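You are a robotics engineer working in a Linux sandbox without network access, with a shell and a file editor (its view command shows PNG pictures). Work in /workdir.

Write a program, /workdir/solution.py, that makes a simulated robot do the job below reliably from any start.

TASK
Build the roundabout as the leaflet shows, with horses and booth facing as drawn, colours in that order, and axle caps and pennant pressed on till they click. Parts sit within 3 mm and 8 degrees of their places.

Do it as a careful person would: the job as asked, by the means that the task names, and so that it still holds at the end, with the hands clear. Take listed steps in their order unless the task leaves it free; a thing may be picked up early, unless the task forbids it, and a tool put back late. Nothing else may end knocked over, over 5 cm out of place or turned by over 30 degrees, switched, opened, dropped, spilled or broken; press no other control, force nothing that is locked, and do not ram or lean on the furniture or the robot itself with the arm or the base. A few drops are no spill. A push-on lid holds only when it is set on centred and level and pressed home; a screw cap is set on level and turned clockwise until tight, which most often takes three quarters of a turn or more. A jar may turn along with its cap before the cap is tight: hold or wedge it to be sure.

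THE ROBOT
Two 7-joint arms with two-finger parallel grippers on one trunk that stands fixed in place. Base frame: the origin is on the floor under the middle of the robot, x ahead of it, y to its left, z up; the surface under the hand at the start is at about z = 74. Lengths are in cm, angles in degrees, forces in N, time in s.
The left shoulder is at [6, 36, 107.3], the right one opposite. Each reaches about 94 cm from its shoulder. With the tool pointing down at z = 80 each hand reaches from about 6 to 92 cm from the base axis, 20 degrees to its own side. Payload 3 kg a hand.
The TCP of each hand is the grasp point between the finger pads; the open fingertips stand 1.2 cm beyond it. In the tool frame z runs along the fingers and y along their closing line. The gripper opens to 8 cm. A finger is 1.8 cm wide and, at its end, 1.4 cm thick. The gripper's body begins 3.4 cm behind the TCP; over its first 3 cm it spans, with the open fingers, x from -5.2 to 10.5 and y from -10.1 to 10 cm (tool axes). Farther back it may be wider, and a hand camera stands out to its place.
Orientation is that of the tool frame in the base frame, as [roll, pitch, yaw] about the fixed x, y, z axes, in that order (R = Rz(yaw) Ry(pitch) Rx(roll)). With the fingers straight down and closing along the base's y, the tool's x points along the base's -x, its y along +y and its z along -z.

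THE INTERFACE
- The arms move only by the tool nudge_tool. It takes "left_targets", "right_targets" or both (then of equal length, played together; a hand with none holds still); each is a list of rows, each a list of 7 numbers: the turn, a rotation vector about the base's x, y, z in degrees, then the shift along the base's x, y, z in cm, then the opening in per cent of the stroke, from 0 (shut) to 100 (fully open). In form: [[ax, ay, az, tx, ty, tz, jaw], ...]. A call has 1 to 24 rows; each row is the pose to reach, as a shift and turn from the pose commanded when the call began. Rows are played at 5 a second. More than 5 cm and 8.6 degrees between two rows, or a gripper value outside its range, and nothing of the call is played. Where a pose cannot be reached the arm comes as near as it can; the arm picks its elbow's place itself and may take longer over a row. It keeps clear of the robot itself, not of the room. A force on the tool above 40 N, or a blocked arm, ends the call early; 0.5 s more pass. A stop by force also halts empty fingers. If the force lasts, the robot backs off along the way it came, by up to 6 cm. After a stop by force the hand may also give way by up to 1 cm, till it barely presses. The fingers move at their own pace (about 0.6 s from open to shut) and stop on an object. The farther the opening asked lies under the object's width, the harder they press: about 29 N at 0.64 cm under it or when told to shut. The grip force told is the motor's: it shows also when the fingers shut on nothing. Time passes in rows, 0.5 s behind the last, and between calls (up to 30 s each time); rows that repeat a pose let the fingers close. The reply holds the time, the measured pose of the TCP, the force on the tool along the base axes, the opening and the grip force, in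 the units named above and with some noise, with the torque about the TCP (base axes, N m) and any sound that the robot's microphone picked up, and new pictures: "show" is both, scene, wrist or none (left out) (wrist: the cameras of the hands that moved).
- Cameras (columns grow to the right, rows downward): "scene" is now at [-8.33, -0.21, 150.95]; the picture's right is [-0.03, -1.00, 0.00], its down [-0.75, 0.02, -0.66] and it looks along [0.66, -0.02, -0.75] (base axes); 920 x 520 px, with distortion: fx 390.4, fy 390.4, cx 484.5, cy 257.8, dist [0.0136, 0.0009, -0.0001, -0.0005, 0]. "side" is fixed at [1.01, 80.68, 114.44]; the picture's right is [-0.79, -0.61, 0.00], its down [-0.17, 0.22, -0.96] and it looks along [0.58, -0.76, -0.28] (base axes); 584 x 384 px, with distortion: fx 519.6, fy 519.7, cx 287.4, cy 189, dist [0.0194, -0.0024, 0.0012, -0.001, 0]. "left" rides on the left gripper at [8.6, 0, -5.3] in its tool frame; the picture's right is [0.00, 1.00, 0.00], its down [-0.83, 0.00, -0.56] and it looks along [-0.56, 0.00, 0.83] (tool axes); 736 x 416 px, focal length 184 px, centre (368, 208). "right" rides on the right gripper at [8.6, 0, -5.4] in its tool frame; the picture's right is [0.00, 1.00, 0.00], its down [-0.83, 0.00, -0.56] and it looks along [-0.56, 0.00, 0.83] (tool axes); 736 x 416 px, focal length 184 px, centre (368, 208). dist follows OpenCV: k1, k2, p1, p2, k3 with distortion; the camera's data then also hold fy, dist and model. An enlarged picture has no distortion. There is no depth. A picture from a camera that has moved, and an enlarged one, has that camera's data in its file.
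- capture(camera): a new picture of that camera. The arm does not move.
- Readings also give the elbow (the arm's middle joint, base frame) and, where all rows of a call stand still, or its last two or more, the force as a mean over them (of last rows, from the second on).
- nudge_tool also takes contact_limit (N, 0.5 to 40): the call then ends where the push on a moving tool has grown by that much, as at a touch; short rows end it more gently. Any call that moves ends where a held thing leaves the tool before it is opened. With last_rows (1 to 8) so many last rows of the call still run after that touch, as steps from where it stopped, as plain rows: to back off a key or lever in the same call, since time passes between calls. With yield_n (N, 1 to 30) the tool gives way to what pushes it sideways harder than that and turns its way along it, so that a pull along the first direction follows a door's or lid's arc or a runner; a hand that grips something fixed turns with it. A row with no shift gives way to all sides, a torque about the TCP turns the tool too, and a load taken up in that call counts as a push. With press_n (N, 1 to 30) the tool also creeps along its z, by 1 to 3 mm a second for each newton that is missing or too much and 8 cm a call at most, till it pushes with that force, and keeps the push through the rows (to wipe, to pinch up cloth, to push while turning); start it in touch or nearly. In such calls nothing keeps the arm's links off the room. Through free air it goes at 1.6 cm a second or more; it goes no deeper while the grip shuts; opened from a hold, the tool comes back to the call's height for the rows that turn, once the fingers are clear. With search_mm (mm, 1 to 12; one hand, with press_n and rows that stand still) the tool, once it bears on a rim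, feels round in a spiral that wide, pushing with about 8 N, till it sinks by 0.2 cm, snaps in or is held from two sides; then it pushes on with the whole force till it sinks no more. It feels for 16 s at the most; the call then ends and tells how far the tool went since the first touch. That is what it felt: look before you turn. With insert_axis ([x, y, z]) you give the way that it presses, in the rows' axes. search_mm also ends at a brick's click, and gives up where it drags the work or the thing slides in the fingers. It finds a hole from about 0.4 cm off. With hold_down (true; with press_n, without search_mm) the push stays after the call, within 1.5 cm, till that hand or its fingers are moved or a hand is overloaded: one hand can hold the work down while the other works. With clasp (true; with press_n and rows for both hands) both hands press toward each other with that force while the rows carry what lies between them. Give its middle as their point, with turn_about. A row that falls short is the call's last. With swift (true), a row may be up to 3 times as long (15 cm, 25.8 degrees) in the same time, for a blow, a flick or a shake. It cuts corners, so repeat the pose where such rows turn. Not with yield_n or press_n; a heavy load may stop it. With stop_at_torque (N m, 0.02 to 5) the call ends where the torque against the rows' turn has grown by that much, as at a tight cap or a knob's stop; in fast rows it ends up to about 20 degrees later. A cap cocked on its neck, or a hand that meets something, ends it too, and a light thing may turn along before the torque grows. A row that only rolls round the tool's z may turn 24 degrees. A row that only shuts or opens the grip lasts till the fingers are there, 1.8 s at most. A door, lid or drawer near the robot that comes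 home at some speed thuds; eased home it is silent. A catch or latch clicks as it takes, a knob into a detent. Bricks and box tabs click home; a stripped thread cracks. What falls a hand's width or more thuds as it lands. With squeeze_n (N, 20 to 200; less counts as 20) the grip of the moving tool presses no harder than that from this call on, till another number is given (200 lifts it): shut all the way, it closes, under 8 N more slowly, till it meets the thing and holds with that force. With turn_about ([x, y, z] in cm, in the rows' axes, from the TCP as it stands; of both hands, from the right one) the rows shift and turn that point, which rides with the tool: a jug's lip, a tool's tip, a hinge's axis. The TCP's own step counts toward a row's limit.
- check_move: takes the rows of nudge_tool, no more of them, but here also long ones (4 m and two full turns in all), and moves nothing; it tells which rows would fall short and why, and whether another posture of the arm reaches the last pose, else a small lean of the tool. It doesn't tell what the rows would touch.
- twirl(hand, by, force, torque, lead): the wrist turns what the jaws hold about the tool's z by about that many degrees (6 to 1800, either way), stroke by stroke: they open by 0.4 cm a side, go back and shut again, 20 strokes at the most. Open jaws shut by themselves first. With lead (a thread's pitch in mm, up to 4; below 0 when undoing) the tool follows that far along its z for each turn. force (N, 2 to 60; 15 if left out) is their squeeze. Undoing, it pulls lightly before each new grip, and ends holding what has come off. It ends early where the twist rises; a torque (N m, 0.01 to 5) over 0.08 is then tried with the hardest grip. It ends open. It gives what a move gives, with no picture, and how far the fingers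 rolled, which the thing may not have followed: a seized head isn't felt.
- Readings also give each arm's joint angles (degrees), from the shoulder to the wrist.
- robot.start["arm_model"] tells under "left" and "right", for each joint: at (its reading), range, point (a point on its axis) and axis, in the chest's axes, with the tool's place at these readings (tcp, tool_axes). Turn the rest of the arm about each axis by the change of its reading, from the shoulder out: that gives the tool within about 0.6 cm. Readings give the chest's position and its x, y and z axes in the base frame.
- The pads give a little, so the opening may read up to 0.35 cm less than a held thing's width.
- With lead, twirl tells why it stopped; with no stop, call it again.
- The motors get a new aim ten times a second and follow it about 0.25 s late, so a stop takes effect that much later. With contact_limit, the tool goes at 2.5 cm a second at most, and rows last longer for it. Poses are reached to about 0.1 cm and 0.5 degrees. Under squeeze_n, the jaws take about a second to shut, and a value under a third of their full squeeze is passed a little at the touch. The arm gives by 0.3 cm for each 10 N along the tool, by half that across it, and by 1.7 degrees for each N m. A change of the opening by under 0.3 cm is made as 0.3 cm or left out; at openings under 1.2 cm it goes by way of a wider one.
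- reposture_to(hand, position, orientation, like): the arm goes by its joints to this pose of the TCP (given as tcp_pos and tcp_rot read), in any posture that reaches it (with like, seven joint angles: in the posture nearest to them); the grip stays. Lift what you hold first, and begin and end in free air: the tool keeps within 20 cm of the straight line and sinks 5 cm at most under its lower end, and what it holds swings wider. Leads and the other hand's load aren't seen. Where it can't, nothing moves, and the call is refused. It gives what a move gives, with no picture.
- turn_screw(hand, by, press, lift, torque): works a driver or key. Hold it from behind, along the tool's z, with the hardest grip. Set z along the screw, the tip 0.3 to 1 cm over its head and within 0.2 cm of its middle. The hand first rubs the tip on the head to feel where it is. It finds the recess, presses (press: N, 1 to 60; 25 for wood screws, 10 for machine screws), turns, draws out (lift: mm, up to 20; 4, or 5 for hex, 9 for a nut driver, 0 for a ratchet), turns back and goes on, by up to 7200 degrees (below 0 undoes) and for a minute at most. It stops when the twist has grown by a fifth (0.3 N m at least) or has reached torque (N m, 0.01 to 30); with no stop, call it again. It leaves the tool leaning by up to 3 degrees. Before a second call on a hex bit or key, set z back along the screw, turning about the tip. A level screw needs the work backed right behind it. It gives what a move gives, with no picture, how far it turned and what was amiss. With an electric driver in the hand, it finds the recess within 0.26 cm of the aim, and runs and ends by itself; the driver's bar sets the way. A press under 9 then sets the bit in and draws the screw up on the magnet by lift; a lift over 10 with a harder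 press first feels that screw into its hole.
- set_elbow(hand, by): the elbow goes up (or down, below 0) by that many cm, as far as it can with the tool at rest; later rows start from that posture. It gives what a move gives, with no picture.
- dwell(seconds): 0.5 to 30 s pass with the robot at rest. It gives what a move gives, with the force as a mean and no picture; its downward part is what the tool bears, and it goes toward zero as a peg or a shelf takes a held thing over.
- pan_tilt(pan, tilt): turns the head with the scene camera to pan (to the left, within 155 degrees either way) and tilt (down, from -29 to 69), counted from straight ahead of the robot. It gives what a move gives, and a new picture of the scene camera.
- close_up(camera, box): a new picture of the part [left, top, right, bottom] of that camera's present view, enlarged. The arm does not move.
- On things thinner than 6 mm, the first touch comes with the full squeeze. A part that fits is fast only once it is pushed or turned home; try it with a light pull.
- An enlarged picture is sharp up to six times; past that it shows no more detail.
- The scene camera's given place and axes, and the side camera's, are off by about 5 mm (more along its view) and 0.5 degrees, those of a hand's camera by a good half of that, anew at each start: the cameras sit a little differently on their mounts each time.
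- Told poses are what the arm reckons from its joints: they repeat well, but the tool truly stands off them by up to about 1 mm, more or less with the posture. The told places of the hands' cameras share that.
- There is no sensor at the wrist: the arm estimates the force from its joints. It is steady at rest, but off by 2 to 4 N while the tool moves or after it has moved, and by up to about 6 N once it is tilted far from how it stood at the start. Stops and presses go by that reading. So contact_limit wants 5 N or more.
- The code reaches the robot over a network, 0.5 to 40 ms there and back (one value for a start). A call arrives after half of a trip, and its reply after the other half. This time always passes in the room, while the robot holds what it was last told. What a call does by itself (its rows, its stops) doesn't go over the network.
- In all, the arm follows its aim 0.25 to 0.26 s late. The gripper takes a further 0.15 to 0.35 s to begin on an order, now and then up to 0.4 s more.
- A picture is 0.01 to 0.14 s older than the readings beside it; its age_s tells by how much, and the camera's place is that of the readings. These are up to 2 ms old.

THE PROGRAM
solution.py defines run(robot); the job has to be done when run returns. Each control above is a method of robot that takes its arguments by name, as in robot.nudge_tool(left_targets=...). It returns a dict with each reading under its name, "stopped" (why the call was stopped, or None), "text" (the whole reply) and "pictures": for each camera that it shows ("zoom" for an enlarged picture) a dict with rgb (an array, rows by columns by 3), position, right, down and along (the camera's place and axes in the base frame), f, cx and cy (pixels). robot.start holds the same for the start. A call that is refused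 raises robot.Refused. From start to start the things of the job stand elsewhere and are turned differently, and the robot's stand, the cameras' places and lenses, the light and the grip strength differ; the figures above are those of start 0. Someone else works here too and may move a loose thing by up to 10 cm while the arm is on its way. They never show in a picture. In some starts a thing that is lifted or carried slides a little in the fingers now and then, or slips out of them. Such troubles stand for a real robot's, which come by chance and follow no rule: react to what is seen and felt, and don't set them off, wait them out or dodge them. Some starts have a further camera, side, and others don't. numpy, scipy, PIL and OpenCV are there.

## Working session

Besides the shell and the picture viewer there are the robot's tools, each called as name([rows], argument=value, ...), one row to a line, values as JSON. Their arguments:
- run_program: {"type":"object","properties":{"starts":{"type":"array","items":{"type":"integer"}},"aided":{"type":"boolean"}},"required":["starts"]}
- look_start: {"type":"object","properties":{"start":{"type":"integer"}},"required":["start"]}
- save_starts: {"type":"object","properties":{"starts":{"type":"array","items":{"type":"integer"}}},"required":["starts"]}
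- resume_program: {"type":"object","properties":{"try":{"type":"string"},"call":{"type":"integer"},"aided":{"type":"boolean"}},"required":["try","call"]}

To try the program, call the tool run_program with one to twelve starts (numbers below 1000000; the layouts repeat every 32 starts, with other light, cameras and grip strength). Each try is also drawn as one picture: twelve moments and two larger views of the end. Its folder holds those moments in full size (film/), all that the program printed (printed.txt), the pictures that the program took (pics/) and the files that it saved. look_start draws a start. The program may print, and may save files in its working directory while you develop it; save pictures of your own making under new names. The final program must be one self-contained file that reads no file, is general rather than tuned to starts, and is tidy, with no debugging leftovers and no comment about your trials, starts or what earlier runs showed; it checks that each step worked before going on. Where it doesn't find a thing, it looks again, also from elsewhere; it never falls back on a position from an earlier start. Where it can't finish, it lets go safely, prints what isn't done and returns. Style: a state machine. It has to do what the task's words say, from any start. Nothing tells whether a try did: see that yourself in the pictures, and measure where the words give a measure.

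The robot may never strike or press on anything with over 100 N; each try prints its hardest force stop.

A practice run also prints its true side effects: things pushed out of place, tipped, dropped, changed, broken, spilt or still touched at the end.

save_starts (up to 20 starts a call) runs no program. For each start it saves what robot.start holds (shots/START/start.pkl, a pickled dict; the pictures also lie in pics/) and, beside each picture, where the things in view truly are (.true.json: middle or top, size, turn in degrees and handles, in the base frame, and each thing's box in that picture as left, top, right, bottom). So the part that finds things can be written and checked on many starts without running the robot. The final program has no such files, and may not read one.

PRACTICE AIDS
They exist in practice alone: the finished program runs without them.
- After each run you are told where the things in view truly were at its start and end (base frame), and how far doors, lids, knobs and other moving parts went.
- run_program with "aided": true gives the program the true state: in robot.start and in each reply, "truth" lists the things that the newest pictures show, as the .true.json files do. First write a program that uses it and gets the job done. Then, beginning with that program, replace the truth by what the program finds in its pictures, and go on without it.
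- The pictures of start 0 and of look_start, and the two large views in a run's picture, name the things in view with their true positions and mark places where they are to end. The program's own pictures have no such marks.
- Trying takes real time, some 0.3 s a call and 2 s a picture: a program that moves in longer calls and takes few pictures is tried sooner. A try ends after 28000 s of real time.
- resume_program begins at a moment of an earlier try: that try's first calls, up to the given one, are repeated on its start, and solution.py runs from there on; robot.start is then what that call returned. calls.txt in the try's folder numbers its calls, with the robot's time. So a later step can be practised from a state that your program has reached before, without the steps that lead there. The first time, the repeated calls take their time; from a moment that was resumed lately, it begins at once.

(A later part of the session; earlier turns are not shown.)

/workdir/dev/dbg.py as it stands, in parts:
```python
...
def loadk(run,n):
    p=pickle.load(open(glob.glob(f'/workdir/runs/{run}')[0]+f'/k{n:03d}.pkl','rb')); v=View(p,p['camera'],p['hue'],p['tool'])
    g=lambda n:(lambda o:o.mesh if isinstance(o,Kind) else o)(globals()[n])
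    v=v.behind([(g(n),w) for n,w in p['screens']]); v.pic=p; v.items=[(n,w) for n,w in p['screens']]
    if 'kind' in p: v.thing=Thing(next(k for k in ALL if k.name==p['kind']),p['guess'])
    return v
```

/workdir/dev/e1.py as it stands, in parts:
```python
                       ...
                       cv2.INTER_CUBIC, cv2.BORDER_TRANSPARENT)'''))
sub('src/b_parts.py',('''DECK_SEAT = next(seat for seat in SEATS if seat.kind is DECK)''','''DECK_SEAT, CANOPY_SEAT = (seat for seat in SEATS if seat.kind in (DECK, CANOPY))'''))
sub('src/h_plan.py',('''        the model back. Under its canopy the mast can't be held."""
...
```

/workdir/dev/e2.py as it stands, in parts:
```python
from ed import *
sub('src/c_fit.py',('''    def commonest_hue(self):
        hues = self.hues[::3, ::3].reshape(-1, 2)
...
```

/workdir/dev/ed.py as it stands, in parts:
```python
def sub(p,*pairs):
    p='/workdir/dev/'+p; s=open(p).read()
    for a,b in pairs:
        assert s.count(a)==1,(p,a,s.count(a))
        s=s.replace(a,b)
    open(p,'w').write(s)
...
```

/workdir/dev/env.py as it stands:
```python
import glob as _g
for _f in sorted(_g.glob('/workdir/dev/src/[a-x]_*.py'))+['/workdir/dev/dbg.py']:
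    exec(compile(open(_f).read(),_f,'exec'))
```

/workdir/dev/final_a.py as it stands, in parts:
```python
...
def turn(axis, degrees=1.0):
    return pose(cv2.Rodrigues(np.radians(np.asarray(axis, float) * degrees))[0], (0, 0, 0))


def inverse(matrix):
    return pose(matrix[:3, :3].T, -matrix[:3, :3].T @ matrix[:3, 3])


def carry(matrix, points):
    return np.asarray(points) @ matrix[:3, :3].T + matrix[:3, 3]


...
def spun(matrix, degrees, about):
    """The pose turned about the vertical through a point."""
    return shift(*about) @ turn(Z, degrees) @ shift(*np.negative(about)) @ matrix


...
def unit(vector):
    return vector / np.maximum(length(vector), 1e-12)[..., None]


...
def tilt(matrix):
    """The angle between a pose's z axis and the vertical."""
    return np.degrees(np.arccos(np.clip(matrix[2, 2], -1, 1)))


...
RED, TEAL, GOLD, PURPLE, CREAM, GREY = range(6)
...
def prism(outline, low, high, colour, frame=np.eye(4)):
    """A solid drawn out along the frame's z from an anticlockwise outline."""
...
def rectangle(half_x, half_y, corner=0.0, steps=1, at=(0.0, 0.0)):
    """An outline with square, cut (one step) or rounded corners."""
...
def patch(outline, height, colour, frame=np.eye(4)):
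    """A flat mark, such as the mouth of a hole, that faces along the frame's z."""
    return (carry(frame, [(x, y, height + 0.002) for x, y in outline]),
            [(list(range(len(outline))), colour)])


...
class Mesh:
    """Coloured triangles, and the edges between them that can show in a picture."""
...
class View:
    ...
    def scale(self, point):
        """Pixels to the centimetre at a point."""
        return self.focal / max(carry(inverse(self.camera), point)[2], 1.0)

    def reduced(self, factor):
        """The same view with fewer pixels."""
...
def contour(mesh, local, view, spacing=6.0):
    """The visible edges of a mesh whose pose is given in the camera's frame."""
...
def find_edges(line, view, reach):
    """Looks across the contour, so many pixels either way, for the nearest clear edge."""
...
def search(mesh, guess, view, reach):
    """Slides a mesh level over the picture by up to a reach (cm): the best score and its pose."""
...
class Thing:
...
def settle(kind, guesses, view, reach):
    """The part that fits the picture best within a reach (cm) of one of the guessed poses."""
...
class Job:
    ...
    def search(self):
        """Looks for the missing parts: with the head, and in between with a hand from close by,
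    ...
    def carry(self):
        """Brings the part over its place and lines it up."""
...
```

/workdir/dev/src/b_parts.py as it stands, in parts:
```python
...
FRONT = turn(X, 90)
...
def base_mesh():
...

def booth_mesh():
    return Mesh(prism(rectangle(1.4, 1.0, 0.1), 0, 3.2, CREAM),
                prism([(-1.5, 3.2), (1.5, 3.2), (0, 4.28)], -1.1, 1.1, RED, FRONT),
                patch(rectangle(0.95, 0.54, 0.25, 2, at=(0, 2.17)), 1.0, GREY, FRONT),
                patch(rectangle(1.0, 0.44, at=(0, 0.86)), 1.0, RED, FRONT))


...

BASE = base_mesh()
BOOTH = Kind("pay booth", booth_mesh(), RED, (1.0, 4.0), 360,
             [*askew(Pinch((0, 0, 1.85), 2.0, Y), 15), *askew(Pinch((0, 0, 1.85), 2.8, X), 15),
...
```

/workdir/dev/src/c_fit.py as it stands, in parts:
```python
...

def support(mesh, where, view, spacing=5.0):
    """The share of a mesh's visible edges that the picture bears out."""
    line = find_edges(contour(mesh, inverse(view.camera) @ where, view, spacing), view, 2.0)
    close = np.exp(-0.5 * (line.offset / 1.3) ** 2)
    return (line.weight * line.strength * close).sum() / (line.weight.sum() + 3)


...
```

View /workdir/dev/s1.png

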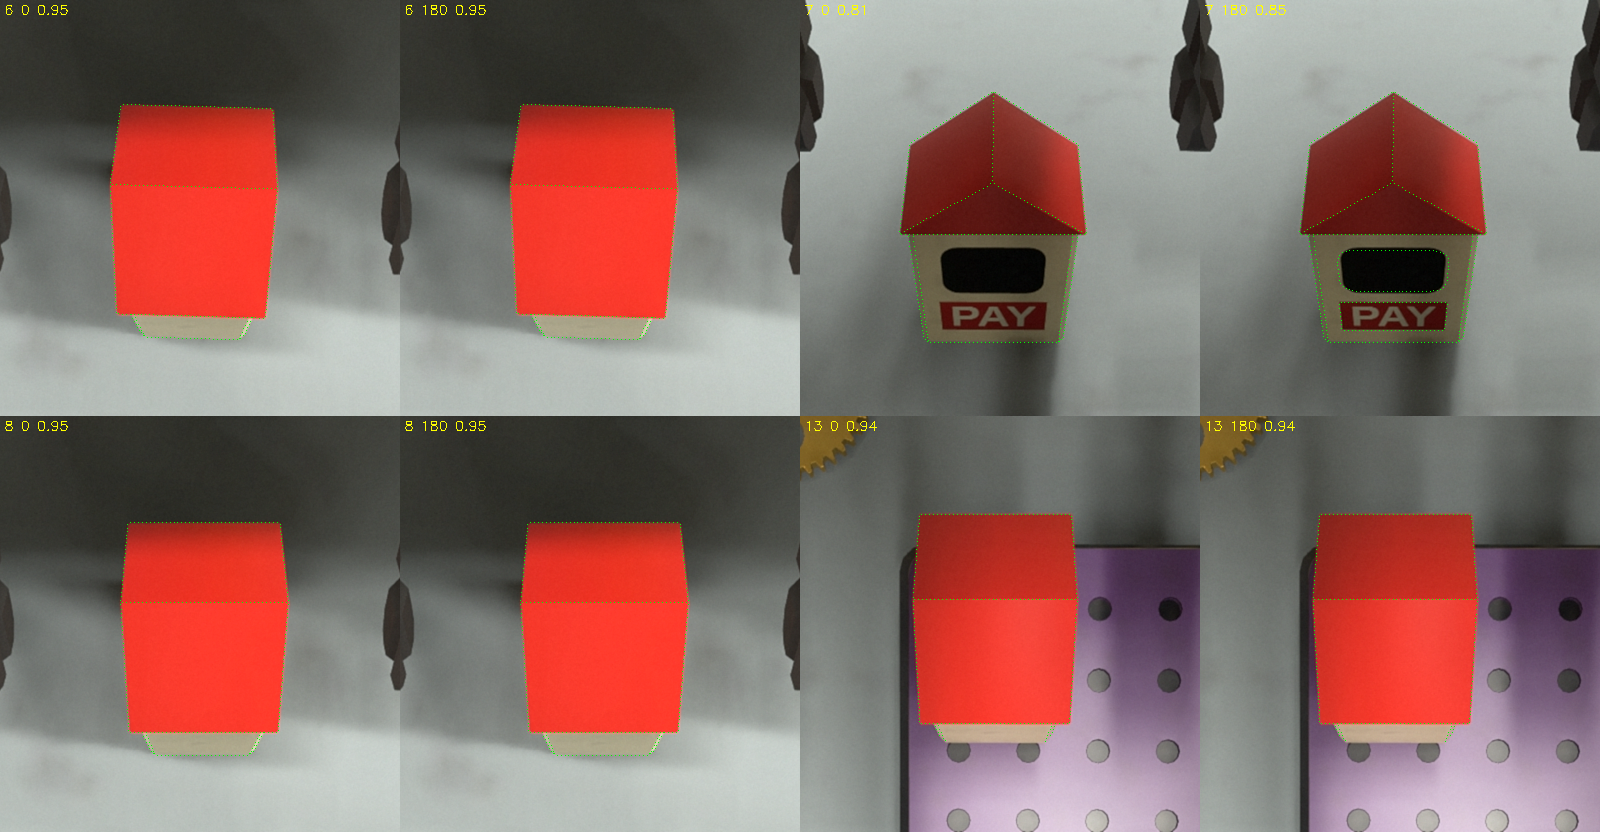

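```bash
cd /workdir/dev; cat t62.py | head -30; ls -d ../runs/*/ | wc -l; for r in $(ls ../runs | cut -c1-3 | uniq); do echo -n "$r:$(ls ../runs/${r}_*/k*.pkl 2>/dev/null | wc -l) "; done; df -h /workdir | tail -1
```

```text
from env import *
import re
from multiprocessing import Pool
FLAG=Mesh(prism([(0.12, 2.55), (1.7, 3.11), (0.12, 3.63)], -0.02, 0.02, TEAL, FRONT))
def one(r):
    L=[l for l in open(r+'/log.txt') if re.search(r'(relocate|refit) pennant',l)][-4:]
    if len(L)<4 or 'refit' not in L[1] or 'relocate' not in L[0] or 'relocate' not in L[3]: return None
    V=[loadk(r.split('/')[2],int(re.search(r'#(\d+)',l)[1])) for l in L]; Y=[heading(v.pic['found'][:,0]) for v in V]
    if tilt(V[0].pic['found'])>20: return None
    e=Y[3]-Y[2]; true=[Y[1]+e]*2+[Y[3]]*2; out=[]
    for v,y in zip(V[:3],true):
        t=Thing(PENNANT,v.pic['found']); f=flagged(t,v)
        g=max((f.pose@turn(Z,s) for s in range(-24,25,3)),key=lambda w:likeness(PENNANT.mesh,w,v))
        out.append([wrapped(heading(w[:,0])-y) for w in (t.pose,f.pose,g)])
    return r[8:],np.array(out)
R=[x for x in Pool(8).map(one,sorted(glob.glob('../runs/02[89]_*')+glob.glob('../runs/03[0148]_*')+glob.glob('../runs/040_*'))) if x]
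for n,o in R:
    if abs(o).max()>5: print(n,o.round().astype(int).tolist())
A=np.array([o for _,o in R]); print(len(A),(abs(A)>6).sum(0),np.median(abs(A),0))
132
003:0 004:0 005:0 006:0 007:0 008:0 009:0 010:0 011:0 012:0 013:21 014:0 015:45 016:0 017:0 018:31 019:0 020:140 021:284 022:491 023:0 024:660 025:681 026:742 027:0 028:729 029:722 030:540 031:272 032:224 033:0 034:970 035:710 036:782 037:8 038:497 039:15 040:717 041:0 042:388 /dev/vda        252G   19G   64G  23% /
```

```bash
cd /workdir/dev; cat > t71.py <<'E'
from env import *
import re
from multiprocessing import Pool
def evidence(mesh, where, view):
    small = view.reduced(24.0 / view.scale(carry(where, mesh.middle)))
    line = find_edges(contour(mesh, inverse(view.camera) @ where, small, 3.0), small, 2.0)
    close = np.exp(-0.5 * (line.offset / 1.3) ** 2)
    return (line.weight * (line.strength * close - 0.4)).sum() * 3.0 / small.scale(carry(where, mesh.middle))
def one(r):
    out=[]
    for l in open(r+'/log.txt'):
        m=re.search(r'#(\d+) relocate (pay booth|\w+ horse|crank wheel) (\d\.\d+)',l)
        if not m or float(m[3])<.55: continue
        try: v=loadk(r.split('/')[2],int(m[1]))
        except Exception as e: continue
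        k=v.thing.kind; T=v.pic['found']
        if tilt(T)>20: continue
        t=Thing(k,T); a=settle(k,[T],v,.3); b=settle(k,[spun(T,180+x,t.middle) for x in (0,-20,20)],v,1.0)
        out.append((r[8:],int(m[1]),k.name,a.score-b.score,evidence(k.mesh,a.pose,v)-evidence(k.mesh,b.pose,v)))
    return out
R=[x for o in Pool(2).map(one,sorted(glob.glob('../runs/02[89]_*')+glob.glob('../runs/03[01468]_*')+glob.glob('../runs/04[02]_*'))) for x in o]
pickle.dump(R,open('t71.pkl','wb'))
for name in ('pay booth','horse','crank'):
    A=np.array([x[3:] for x in R if name in x[2]]); print(name,len(A)); 
    print(np.percentile(A,[0,1,5,10,25,50,75,100],axis=0).T)
print(sorted([(round(x[4],1),round(x[3],3)) for x in R if x[2]=='pay booth']))
E
time OMP_NUM_THREADS=1 python t71.py | sed 's/np.float64//g' | cut -c1-2500
```

```text
pay booth 166
[[-0.038 -0.01  -0.002 -0.    -0.     0.     0.031  0.222]
 [-4.241 -0.002 -0.    -0.    -0.     2.788  4.164  4.604]]
horse 635
[[ 0.094  0.128  0.148  0.161  0.181  0.207  0.232  0.375]
 [ 2.651  3.294  4.373  4.838  5.616  6.362  7.337 15.345]]
crank 93
[[0.072 0.075 0.091 0.097 0.107 0.118 0.128 0.15 ]
 [2.446 2.506 3.311 3.458 3.802 4.397 5.277 6.185]]
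[((-4.2), (-0.038)), ((0.0), (0.0)), ((-0.0), (-0.0)), ((-0.0), (-0.0)), ((-0.0), (-0.0)), ((0.0), (0.0)), ((-0.0), (-0.0)), ((0.0), (0.0)), ((0.0), (0.0)), ((-0.0), (-0.0)), ((-0.0), (-0.0)), ((-0.0), (-0.0)), ((0.0), (0.0)), ((0.0), (0.0)), ((0.0), (0.0)), ((-0.0), (-0.0)), ((-0.0), (-0.0)), ((-0.0), (-0.0)), ((-0.0), (-0.0)), ((-0.0), (-0.0)), ((0.0), (0.0)), ((0.0), (0.0)), ((-0.0), (-0.0)), ((0.0), (0.0)), ((0.0), (-0.0)), ((-0.0), (-0.0)), ((-0.0), (-0.0)), ((-0.0), (-0.0)), ((0.0), (0.0)), ((-0.0), (-0.0)), ((0.0), (0.0)), ((-0.0), (-0.0)), ((-0.0), (-0.0)), ((-0.0), (-0.0)), ((-0.0), (-0.0)), ((-0.0), (-0.0)), ((0.0), (0.0)), ((-0.0), (-0.0)), ((-0.0), (-0.0)), ((-0.0), (-0.0)), ((0.0), (0.0)), ((-0.0), (-0.0)), ((-0.0), (-0.0)), ((0.0), (0.0)), ((0.0), (0.0)), ((-0.0), (-0.0)), ((0.0), (0.0)), ((-0.0), (-0.0)), ((0.0), (0.0)), ((-0.0), (-0.0)), ((0.0), (0.0)), ((0.0), (0.0)), ((0.0), (0.0)), ((0.0), (0.0)), ((0.0), (0.0)), ((-0.0), (-0.0)), ((-0.0), (-0.0)), ((-0.0), (-0.0)), ((0.0), (0.0)), ((-0.0), (-0.0)), ((-0.0), (-0.0)), ((-0.0), (-0.0)), ((-0.0), (-0.0)), ((0.0), (0.0)), ((0.0), (0.0)), ((0.0), (0.0)), ((0.0), (0.0)), ((0.0), (0.0)), ((0.0), (0.0)), ((-0.0), (-0.0)), ((-0.0), (-0.0)), ((-0.0), (-0.0)), ((-0.0), (-0.0)), ((-0.0), (-0.0)), ((-0.0), (-0.0)), ((-0.0), (-0.0)), ((-0.0), (-0.0)), ((-0.0), (-0.0)), ((0.0), (0.0)), ((-0.0), (-0.0)), ((0.9), (-0.013)), ((2.3), (0.18)), ((2.7), (0.187)), ((2.9), (0.194)), ((3.0), (0.2)), ((3.0), (0.205)), ((3.1), (0.201)), ((3.1), (0.203)), ((3.2), (0.199)), ((3.2), (0.201)), ((3.3), (0.191)), ((3.3), (0.192)), ((3.3), (0.199)), ((3.3), (0.204)), ((3.3), (0.211)), ((3.4), (0.188)), ((3.4), (0.205)), ((3.4), (0.211)), ((3.5), (0.2)), ((3.5), (0.201)), ((3.6), (0.204)), ((3.6), (0.21)), ((3.7), (0.205)), ((3.7), (0.207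)), ((3.9), (-0.008)), ((3.9), (0.019)), ((3.9), (0.025)), ((3.9), (0.222)), ((3.9), (0.222)), ((4.0), (0.03)), ((4.0), (0.032)), ((4.0), (0.033)), ((4.1), (-0.004)), ((4.1), (-0.002)), ((4.1), (0.006)), ((4.1), (0.008)), ((4.1), (0.025)), ((4.1), (0.027)), ((4.1), (0.03)), ((4.1), (0.03)), ((4.1), (0.03)), ((4.1), (0.041)), ((4.2), (-0.003)), ((4.2), (-0.001)), ((4.2), (0.0)), ((4.2), (0.003)), ((4.2), (0.012)), ((4.2), (0.014)), ((4.2), (0.025)), ((4.2), (0.028)), ((4.2), (0.03)), ((4.2), (0.034)), ((4.2), (0.037)), ((4.2), (0.045)), ((4.3), (-0.006)), ((4.3), (-0.005)), ((4.3), (-0.004)), ((4.3), (0.001)), ((4.3), (0.003)), ((4.3), (0.013)), ((4.3), (0.019)), ((4.3), (0.02)), ((4.3), (
real	1m20.970s
user	2m24.597s
sys	0m2.075s
```

```bash
cd /workdir/dev; cat src/h_plan.py
```

```text
# ---------------------------------------------------------------------------------------------
# The hand's shape, in the tool frame
# ---------------------------------------------------------------------------------------------

PAD_HALF_WIDTH, FINGERTIP = 0.875, 1.2
SIDE = turn(Z, 90) @ FRONT
FINGER = Mesh(prism([(0, -0.55), (1.17, -2.3), (1.17, -3.65), (2.57, -3.65), (2.57, -2.3), (1.45, -0.3),
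                     (1.45, FINGERTIP), (0, FINGERTIP)], -PAD_HALF_WIDTH, PAD_HALF_WIDTH, GREY, SIDE))
HAND = [Mesh(prism([(-3.16, -10.5), (3.16, -10.5), (3.16, -9.5), (1.72, -3.65), (-1.72, -3.65), (-3.16, -9.5)],
                   -10.2, 10.2, GREY, FRONT)),
        Mesh(prism(rectangle(1.65, 1.5, at=(-3.65, 0)), -8.1, -4.3, GREY)),
        Mesh(prism([(3.0, -9.4), (8.4, -7.4), (8.2, -6.6), (2.8, -8.6)], -0.4, 0.4, GREY, FRONT)),
        Mesh(prism(rectangle(1.3, 1.3), -1.3, 1.3, GREY, shift(9.3, 0, -6.4) @ turn(Y, -34)))]
WRIST = Mesh(prism(circle(4.6), -26.0, -10.0, GREY))


def finger_poses(opening):
    return [turn(Z, spin) @ shift(y=opening / 2) for spin in (0, 180)]


@functools.cache
def hand_points(opening, spacing=0.4):
    fingers = [carry(where, FINGER.points(spacing / 2)) for where in finger_poses(opening)]
    return np.concatenate([*fingers, *(mesh.points(spacing) for mesh in HAND), WRIST.points(2.5 * spacing)])


# ---------------------------------------------------------------------------------------------
# Planning: which hand takes a part, how it holds it and where it lets go
# ---------------------------------------------------------------------------------------------

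GAP = 0.35                      # between a part and each opened finger
LOWEST_LEAN, HIGHEST_LEAN = -46.0, 31.0
LEANS = (LOWEST_LEAN, -38.0, -29.0, -20.0, -10.0, 0.0, 10.0, 20.0, HIGHEST_LEAN, 37.0)
INSETS = (0.28, 0.4, 0.55, 0.75)    # how far inside the pads' lower edges a part is pinched
HOVER = 0.5                     # between a part and the tip of its pin while it is lined up
DETOUR_COST = 6.0


@dataclass
class Grips:
    """Ways to hold a part: the tool's pose in the part's frame, the pinch's width and skew, a cost."""
    tools: np.ndarray
    widths: np.ndarray
    skews: np.ndarray
    costs: np.ndarray

    @classmethod
    def of(cls, rows):
        tools, *others = zip(*rows) if rows else [()] * 4
        return cls(np.reshape(tools, (-1, 4, 4)), *map(np.array, others))

    def __getitem__(self, which):
        return Grips(self.tools[which], self.widths[which], self.skews[which], self.costs[which])

    def best(self, count, extra=0.0):
        """The cheapest ones, if any, after some further costs."""
        costs = self.costs + extra
        order = np.argsort(costs)[:count]
        return replace(self, costs=costs)[order[np.isfinite(costs[order])]]


def span(width, skew):
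    """The room that a part takes up between fingers that come down on it askew."""
    return width + np.abs(skew) / 18


def closings(thing, pinch):
    """The directions in which the fingers can close on a pinch."""
    axes = thing.pose[:3, :3]
    if pinch.closing is None and tilt(thing.pose) % 170 < 10:
        return [axes @ (*polar(1, angle), 0) for angle in range(0, 360, 15)]
    closing = unit(np.cross(axes[:, 2], Z)) if pinch.closing is None else axes @ pinch.closing
    return [closing, -closing]


def grips_of(thing):
    found = []
    for pinch in thing.kind.pinches:
        for closing in closings(thing, pinch):
            roll = np.degrees(np.arcsin(np.clip(closing[2], -1, 1)))
            if abs(roll) < 30:
                frame = (inverse(thing.pose) @ shift(*carry(thing.pose, pinch.point))
                         @ turn(Z, heading(closing) - 90) @ turn(X, roll))
                found += [(frame @ hold, pinch.width, pinch.skew, cost + pinch.cost + abs(roll) / 8)
                          for hold, cost in holds(thing.propped or thing.aloft)]
    return Grips.of(found)


@functools.cache
def holds(cramped):
    """The tool's poses about a pinched point, each with a cost. The point lies toward the pads'
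    lower corner; where room is short it may lie at either corner, and nearer to the edge."""
    found = []
    insets, asides = ((*INSETS, 0.1), (0, -1, 1)) if cramped else (INSETS, (0,))
    for lean, inset, aside in itertools.product(LEANS, insets, asides):
        across = np.clip(0.016 * lean + aside, inset - PAD_HALF_WIDTH, PAD_HALF_WIDTH - inset)
        found.append((hand_pose((0, 0, 0), 0, lean) @ shift(-across, 0, inset - FINGERTIP),
                      ((lean + 12) / 40) ** 2 + 8 * (0.75 - inset) ** 2 + abs(aside)))
    return found


def lean_of(tool):
    """How far a tool is leant about its closing line."""
    level = unit(np.cross(tool[:3, 1], Z))
    return np.degrees(np.arctan2(tool[:3, 2] @ level, -tool[2, 2]))


def set_down(mesh, grip, stance):
    """The tool's pose that lays a part on the floor as near to a stance as the hand can lean, and
    the angle that is left for it to settle by. A higher grip leaves the camera more room to lean."""
    wanted = stance @ grip
    lean = np.clip(lean_of(wanted), LOWEST_LEAN, HIGHEST_LEAN + 4.5 * max(wanted[2, 3] - 1.5, 0))
    tool = hand_pose(wanted[:3, 3], hand_yaw(wanted), lean)
    low = carry(tool @ inverse(grip), mesh.vertices)[:, 2].min()
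    return shift(z=0.04 - low) @ tool, abs(lean_of(wanted) - lean)


@dataclass
class Plan:
    arm: Arm
    thing: Thing
    seat: Seat
    grip: np.ndarray        # the tool's pose in the part's frame
    width: float
    skew: float
    frame: np.ndarray       # the pose of its seat, or None if it is only set down on the table
    stance: np.ndarray      # the part's pose when it is let go, in that frame or else the robot's
    cost: float

    @property
    def seated(self):
        return self.frame is not None

    @property
    def pick(self):
        return spun(self.thing.pose, self.skew, self.thing.middle) @ self.grip

    @property
    def place(self):
        return (self.frame if self.seated else np.eye(4)) @ self.stance @ self.grip

    @property
    def over(self):
        """The tool's pose in which the part is lined up before it is lowered."""
        if not self.seated:
            return raised(self.place, 1.5)
        rise = self.seat.entry + HOVER - self.seat.pose[2, 3] - self.stance[2, 3]
        return self.frame @ raised(self.stance, rise) @ self.grip


def strain(arm, tools, skyline):
    """A cost of each pose for an arm that keeps over a skyline; infinite where it can't be taken."""
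    kinematics = arm.kinematics
    joints, miss = kinematics.solve(tools)
    room = np.minimum(joints - kinematics.limits[:, 0], kinematics.limits[:, 1] - joints)
    room[:, 3] = np.minimum(room[:, 3], joints[:, 3] - STRAIGHT_ELBOW)
    clear = ~skyline.touches(kinematics.links(joints)).any(1)
    across = np.maximum(-tools[:, 1, 3] * np.sign(kinematics.shoulder[1]), 0)
    costs = 3 * (np.maximum(1 - room / 30, 0) ** 2 + (room < JOINT_MARGIN + 1)).sum(1) + (across / 25) ** 2
    return np.where((miss < 0.3) & (room.min(1) > JOINT_MARGIN - 1) & clear, costs, np.inf)


class Planner:
    """Weighs the ways to move one part to a seat or, with no seat, out of the way."""

    def __init__(self, site, thing, seat):
        self.site, self.thing, self.seat = site, thing, seat
        loose = [other.item for other in site.loose if other is not thing]
        self.ground = np.maximum(cv2.dilate(site.clutter, disc(0.6 / CELL)), TABLE_HEIGHT + 0.12)
        self.tight = np.maximum.reduce([self.ground, relief(loose, 0.4, 0.3), relief(site.assembly(), 0.2, 0.12)])
        self.roomy = cv2.dilate(self.tight, disc(0.4 / CELL))
        self.skyline = site.skyline(thing)

    def weigh(self, arms, tools, widths, fall=0.0, heights=None):
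        """For each arm a cost of each pose of the opened hand, and how far each pose has to rise."""
        shape = tools.shape[:-2]
        tools, widths = tools.reshape(-1, 4, 4), np.broadcast_to(widths, shape).ravel()
        keys = np.column_stack([(tools[:, :3].reshape(-1, 12) + 0.00123).round(2), widths])
        _, first, back = np.unique(keys, axis=0, return_index=True, return_inverse=True)
        tools, widths = tools[first], widths[first]
        rises, cramped = np.zeros((2, len(tools)))
        for width in set(widths):
            which, points = np.flatnonzero(widths == width), hand_points(width + 2 * GAP)
            rises[which] = np.maximum(overhang(self.tight if heights is None else heights, tools[which], points), 0)
            which = which[rises[which] <= fall]
            cramped[which] = overhang(self.roomy, tools[which], points) > rises[which] + 0.01
        clear = np.flatnonzero(rises <= fall)
        tools[:, 2, 3] += rises
        costs = {arm: np.full(len(tools), np.inf) for arm in arms}
        for arm in arms if len(clear) else ():
            costs[arm][clear] = strain(arm, tools[clear], self.skyline) + (2 * rises + cramped)[clear]
        return {arm: cost[back].reshape(shape) for arm, cost in costs.items()}, rises[back].reshape(shape)

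    def picks(self, arms):
        """For each arm the grips with which it can take the part where it lies. For a part that
        lies on the model, the fingers may brush past its neighbours."""
        thing, grips = self.thing, grips_of(self.thing)
        around = self.tight
        if thing.propped or thing.aloft:
            around = np.maximum(self.ground, relief(self.site.items(thing), 0, 0))
        heights = np.maximum(around, relief([thing.item], 0.12, 0.06))
        turned = {skew: spun(thing.pose, skew, thing.middle) for skew in set(grips.skews)}
        tools = np.reshape([turned[skew] for skew in grips.skews], (-1, 4, 4)) @ grips.tools
        costs, _ = self.weigh(arms, tools, span(grips.widths, grips.skews), heights=heights)
        return {arm: grips.best(2000, costs[arm]) for arm in arms}

    def to_seat(self, arm, grips):
        """The plans that bring the part straight to its seat."""
        seat, frame = self.seat, self.site.where(self.seat)
        stances = np.array([turn(Z, spin) for spin in range(0, 360, seat.kind.period or 15)])
        grips = grips[grips.tools[:, 2, 2] < -0.6]
        costs, rises = self.weigh([arm], frame @ stances @ grips.tools[:, None], grips.widths[:, None], seat.fall)
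        return self.plans(arm, grips, frame, np.broadcast_to(stances, (*rises.shape, 4, 4)), rises, costs[arm])

    def settling(self, grips, stance):
        """The best of the grips by which the part can be set down in a stance. What is upside
        down is turned as far as the hand can."""
        kind = self.thing.kind
        limit = 108 if tilt(self.thing.pose) - tilt(stance) > 135 else kind.stands
        angles = np.array([set_down(kind.mesh, grip, stance)[1] for grip in grips.tools])
        return grips.best(16, np.where(angles > limit, np.inf, angles / 4))

    def to_table(self, arm, grips, stance, onward):
        """The plans that set the part down on a free spot, given the costs onward from each."""
        grips = self.settling(grips, stance)
        if not len(grips.costs) or not len(self.spots):
            return []
        mesh = self.thing.kind.mesh
        tools = self.spots @ np.array([set_down(mesh, grip, stance)[0] for grip in grips.tools])[:, None]
        costs, rises = self.weigh([arm], tools, grips.widths[:, None], fall=0.9)
        stances = tools @ np.linalg.inv(grips.tools)[:, None]
        return self.plans(arm, grips, None, stances, rises, costs[arm] + DETOUR_COST + onward)

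    def plans(self, arm, grips, frame, stances, rises, costs):
        costs = costs + grips.costs[:, None]
        best = [np.unravel_index(index, costs.shape) for index in np.argsort(costs, axis=None)[:400]]
        return [Plan(arm, self.thing, self.seat, grips.tools[at[0]], grips.widths[at[0]], grips.skews[at[0]],
                     frame, raised(stances[at], rises[at]), costs[at]) for at in best if np.isfinite(costs[at])]

    def spots(self):
        """Upright poses on free spots of the table that both arms reach."""
        free = (self.site.clutter > 0) & (self.tight < TABLE_HEIGHT + 0.2)
        room = cv2.distanceTransform(free.astype(np.uint8), cv2.DIST_L2, 5) * CELL - self.thing.kind.mesh.radius
        grid = np.array(list(itertools.product(np.arange(38.0, 66), np.arange(-30.0, 30))))
        room = np.minimum(room[cells(grid)], 7.0)
        chosen = {np.argmax(room - 0.15 * length(grid - ideal)) for ideal in ((48, -14), (48, 0), (48, 14))}
        return np.array([shift(*grid[index], TABLE_HEIGHT) @ turn(Z, spin)
                         for index in sorted(chosen) if room[index] > 2.0 for spin in range(0, 360, 30)])

    def onward(self, stance, useful):
        """From each free spot, the least cost of taking the part by one of each arm's useful grips."""
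        best = np.full(len(self.spots), np.inf)
        for arm, grips in useful.items():
            if len(grips.costs) and len(self.spots):
                costs, _ = self.weigh([arm], self.spots[:, None] @ stance @ grips.tools, grips.widths)
                best = np.minimum(best, (costs[arm] + grips.costs).min(1))
        return best

    def options(self, picks=None):
        """The plans for the grips of each arm, the best first: to the seat, or else onto a free
        spot and upright, or else onto a free spot as the part lies."""
        kind, upright = self.thing.kind, np.eye(4)
        picks = picks or self.picks(self.site.arms)
        if not any(len(grips.costs) for grips in picks.values()):
            return []

        def tabled(stance, useful):
            onward = self.onward(stance, useful) if self.seat else 0.0
            return [plan for arm, grips in picks.items() for plan in self.to_table(arm, grips, stance, onward)]

        plans = [plan for arm, grips in picks.items() if self.seat for plan in self.to_seat(arm, grips)]
        if min((plan.cost for plan in plans), default=np.inf) > DETOUR_COST + 2:
            grips = grips_of(Thing(kind, upright))
            clearance = (hand_points(0.0) @ grips.tools[:, 2, :3].T).min(0) + grips.tools[:, 2, 3]
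            grips = grips[(grips.skews == 0) & (clearance > 0.13)]
            seating = {arm: self.to_seat(arm, grips)[:40] for arm in self.site.arms if self.seat}
            plans += tabled(upright, {arm: Grips.of([(plan.grip, plan.width, 0, plan.cost) for plan in found])
                                      for arm, found in seating.items()})
        if not plans and tilt(self.thing.pose) > 10:
            lying = shift(*-self.thing.middle[:2], 0) @ self.thing.pose
            lying = shift(z=-carry(lying, kind.mesh.vertices)[:, 2].min()) @ lying
            plans = tabled(lying, dict.fromkeys(self.site.arms, self.settling(grips_of(self.thing), upright)))
        return sorted(plans, key=lambda plan: plan.cost)


@dataclass(eq=False)
class Berth:
    """A pose to which the model is to be shifted."""
    pose: np.ndarray


class Site:
    """What is known to be on the table."""

    def __init__(self, arms, base, clutter):
        self.arms, self.base, self.clutter = arms, base, clutter
        self.loose, self.fitted = [], {}

    def where(self, seat):
        if seat.on_deck:
            return self.fitted[DECK_SEAT].pose @ inverse(DECK_SEAT.pose) @ seat.pose
        return self.base @ seat.pose

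    def assembly(self):
        return [(BASE, self.base)] + [thing.item for thing in self.fitted.values()]

    def items(self, but=None):
        """The meshes and poses of all that is known, but for one thing."""
        return [(BASE, self.base)] + [thing.item for thing in (*self.fitted.values(), *self.loose) if thing is not but]

    def skyline(self, but=None):
        return Skyline(np.maximum(relief(self.items(but), 0, 0), self.clutter))

    def swept(self, berth):
        """The map's cells that the base covers on its way to a berth."""
        way = np.linspace(0, difference(self.base, berth), 5)
        return relief([(BASE, nudged(self.base, step)) for step in way], 0.8, 0) > 0

    def lying_in(self, area):
        return [thing for thing in self.loose if area[cells(carry(thing.pose, thing.kind.mesh.vertices))].any()]

    def supposing(self, base, without=()):
        """Another site, with the model at a pose and some things gone."""
        other = Site(self.arms, self.base, self.clutter)
        other.loose = [thing for thing in self.loose if thing not in without]
        other.fitted = {seat: replace(thing) for seat, thing in self.fitted.items() if thing not in without}
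        other.move_base(base)
        return other

    def move_base(self, base):
        for thing in self.fitted.values():
            thing.pose = base @ inverse(self.base) @ thing.pose
        self.base = base

    def move_deck(self, deck):
        motion = deck @ inverse(self.fitted[DECK_SEAT].pose)
        for seat, thing in self.fitted.items():
            if seat.on_deck or seat is DECK_SEAT:
                thing.pose = motion @ thing.pose

    def loosen(self, things):
        """Counts fitted things, which are to be taken off again, among the loose ones."""
        self.loose += [self.fitted.pop(seat) for seat, thing in list(self.fitted.items()) if thing in things]

    def blockers(self, thing, seat):
        """The errands that free a thing which its neighbours shut in: as few of them as will do.
        For a thing that has fallen on the model, parts may have to come off again."""
        def frees(group):
            return Planner(self.supposing(self.base, group), thing, None if thing.propped else seat).options()

        others = [other for other in self.loose if other is not thing]
        if thing.propped:
            others += [other for place, other in self.fitted.items() if place.on_two_pins]
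        near = sorted(others, key=lambda other: length(other.middle - thing.middle) - other.kind.mesh.radius)[:5]
        if not frees(near):
            return []
        for other in near[::-1]:
            fewer = [kept for kept in near if kept is not other]
            near = fewer if fewer and frees(fewer) else near
        self.loosen(near)
        return near + [thing] * thing.propped

    def shunt(self, thing):
        """The errands that free a thing which the model shuts in: the model aside, the thing out,
        the model back."""
        if thing.aloft:
            return []
        choices = []
        for reach, angle in itertools.product((7.0, 10.0), range(0, 360, 45)):
            berth = shift(*polar(reach, angle)) @ self.base
            area = self.swept(berth) & ~self.swept(self.base)
            others = self.lying_in(area)
            if thing not in others and (np.abs(self.clutter[area] - TABLE_HEIGHT) > 1).mean() < 0.02:
                choices += [(plan.cost + 4 * len(others) + reach / 5, berth)
                            for plan in Planner(self.supposing(berth, others), thing, None).options()[:1]]
        return [Berth(min(choices, key=lambda choice: choice[0])[1]), thing, Berth(self.base)] if choices else []

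    def clearing(self, thing, seat):
        """The errands that free a thing. A canopy covers all that could be moved, and comes off first."""
        if CANOPY_SEAT in self.fitted:
            canopy = self.fitted[CANOPY_SEAT]
            self.loosen([canopy])
            return [canopy, thing]
        return self.blockers(thing, seat) or self.shunt(thing)
```

View /workdir/dev/s1.png

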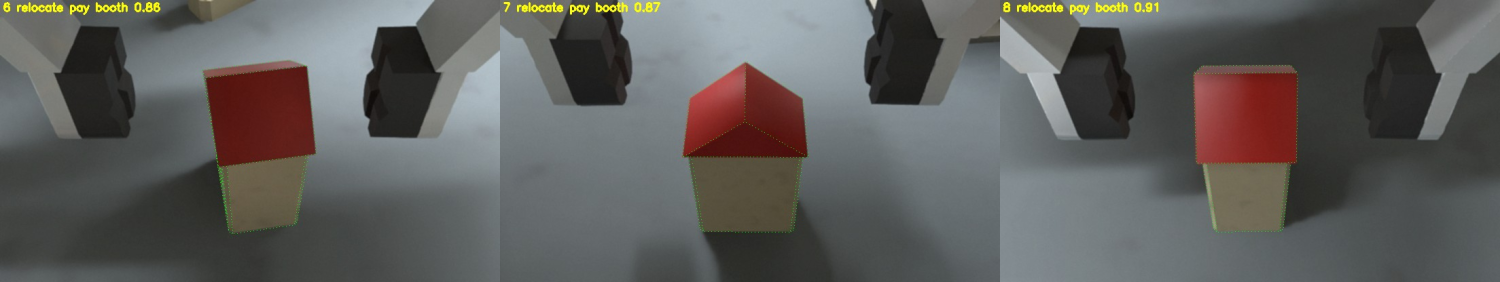

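```bash
cd /workdir/dev; rm -rf src_042; cp -r src src_042; python - <<'E'
from ed import *
sub('src/b_parts.py',
('''def booth_mesh():
    return Mesh(prism(rectangle(1.4, 1.0, 0.1), 0, 3.2, CREAM),
                prism([(-1.5, 3.2), (1.5, 3.2), (0, 4.28)], -1.1, 1.1, RED, FRONT),
                patch(rectangle(0.95, 0.54, 0.25, 2, at=(0, 2.17)), 1.0, GREY, FRONT),
                patch(rectangle(1.0, 0.44, at=(0, 0.86)), 1.0, RED, FRONT))
''','''def window_and_sign():
    return (patch(rectangle(0.95, 0.54, 0.25, 2, at=(0, 2.17)), 1.0, GREY, FRONT),
            patch(rectangle(1.0, 0.44, at=(0, 0.86)), 1.0, RED, FRONT))


def booth_mesh():
    return Mesh(prism(rectangle(1.4, 1.0, 0.1), 0, 3.2, CREAM),
                prism([(-1.5, 3.2), (1.5, 3.2), (0, 4.28)], -1.1, 1.1, RED, FRONT), *window_and_sign())
'''),
('BASE = base_mesh()\n','BASE, BOOTH_FRONT = base_mesh(), Mesh(*window_and_sign())\n'))
sub('src/c_fit.py',
('''def support(mesh, where, view, spacing=5.0):
    """The share of a mesh's visible edges that the picture bears out."""
    line = find_edges(contour(mesh, inverse(view.camera) @ where, view, spacing), view, 2.0)
    close = np.exp(-0.5 * (line.offset / 1.3) ** 2)
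    return (line.weight * line.strength * close).sum() / (line.weight.sum() + 3)
''','''def edge_lengths(mesh, where, view, spacing):
    """How much of a mesh's edges the picture bears out and how much is in sight, in spacings."""
    line = find_edges(contour(mesh, inverse(view.camera) @ where, view, spacing), view, 2.0)
    close = np.exp(-0.5 * (line.offset / 1.3) ** 2)
    return (line.weight * line.strength * close).sum(), line.weight.sum()


def support(mesh, where, view, spacing=5.0):
    """The share of a mesh's visible edges that the picture bears out."""
    found, visible = edge_lengths(mesh, where, view, spacing)
    return found / (visible + 3)
'''))
E
cat > t73.py <<'E'
from env import *
import re
from multiprocessing import Pool
def one(r):
    out=[]
    for l in open(r+'/log.txt'):
        m=re.search(r'#(\d+) (relocate|refit) (pay booth) (\d\.\d+)',l)
        if not m or float(m[4])<.55: continue
        try: v=loadk(r.split('/')[2],int(m[1]))
        except Exception as e: continue
        T=v.pic['found']; eye=unit(carry(inverse(T),v.camera[:3,3])-BOOTH_FRONT.middle*(1,0,1))
        S=T if eye[1]<0 else T@turn(Z,180)
        eye=unit(carry(inverse(S),v.camera[:3,3])-BOOTH_FRONT.middle)
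        small=v.reduced(24/v.scale(S[:3,3])); f,w=edge_lengths(BOOTH_FRONT,S,small,3.0)
        if w>0: out.append((r[8:],int(m[1]),m[2],S is T,-eye[1],f/w,w*3/small.scale(S[:3,3]),tilt(T)))
    return out
R=[x for o in Pool(2).map(one,sorted(glob.glob('../runs/02[2-9]_*')+glob.glob('../runs/03[0-8]_*')+glob.glob('../runs/04[02]_*')) ) for x in o] if 0 else [x for r in sorted(glob.glob('../runs/0[234]*/log.txt')) for x in one(r[:-8])]
for f in (True,False):
    A=np.array([x[4:] for x in R if x[3]==f and x[4]>.25]); print(f,len(A)); print(np.percentile(A,[0,2,5,25,50,75,95,98,100],axis=0).T)
for x in R:
    if x[4]<=.25 or .15<x[5]<.7 or x[3]!=(x[5]>.4): print(x[:4],np.round(x[4:],2))
E
python t73.py
```

```text
True 200
[[ 0.468  0.481  0.49   0.569  0.645  0.669  0.778  0.784  0.826]
 [ 0.458  0.691  0.727  0.772  0.832  0.851  0.87   0.874  0.88 ]
 [10.594 10.663 10.689 11.257 11.836 12.132 12.695 12.736 12.807]
 [ 0.     0.     0.     0.     0.     0.205  0.46   9.726 10.972]]
False 74
[[ 0.568  0.573  0.581  0.624  0.653  0.775  0.81   0.838  0.992]
 [ 0.017  0.018  0.02   0.035  0.053  0.078  0.148  0.162  0.829]
 [11.012 11.121 11.18  11.419 11.53  12.587 12.83  12.887 13.206]
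 [ 0.     0.     0.     0.     0.     0.169  3.552 12.925 40.1  ]]
('021_start1', 2, 'relocate', True) [0.03 0.76 9.42 0.  ]
('026_start23', 8, 'refit', True) [ 0.65  0.69 12.02  0.22]
('028_start23', 3, 'refit', True) [ 0.65  0.66 12.03  0.11]
('029_start17', 6, 'relocate', False) [ 0.63  0.17 11.62  0.  ]
('032_start13', 13, 'relocate', False) [ 0.64  0.15 11.48  0.  ]
('034_start33', 6, 'relocate', True) [0.03 0.75 9.46 0.  ]
('034_start36', 12, 'refit', True) [ 0.62  0.58 11.67 10.97]
('034_start36', 13, 'refit', True) [ 0.83  0.46 12.59  5.92]
('040_start127', 17, 'refit', True) [ 0.66  0.69 12.01  0.11]
('042_start920402', 7, 'relocate', False) [ 0.62  0.83 11.39  0.  ]
```

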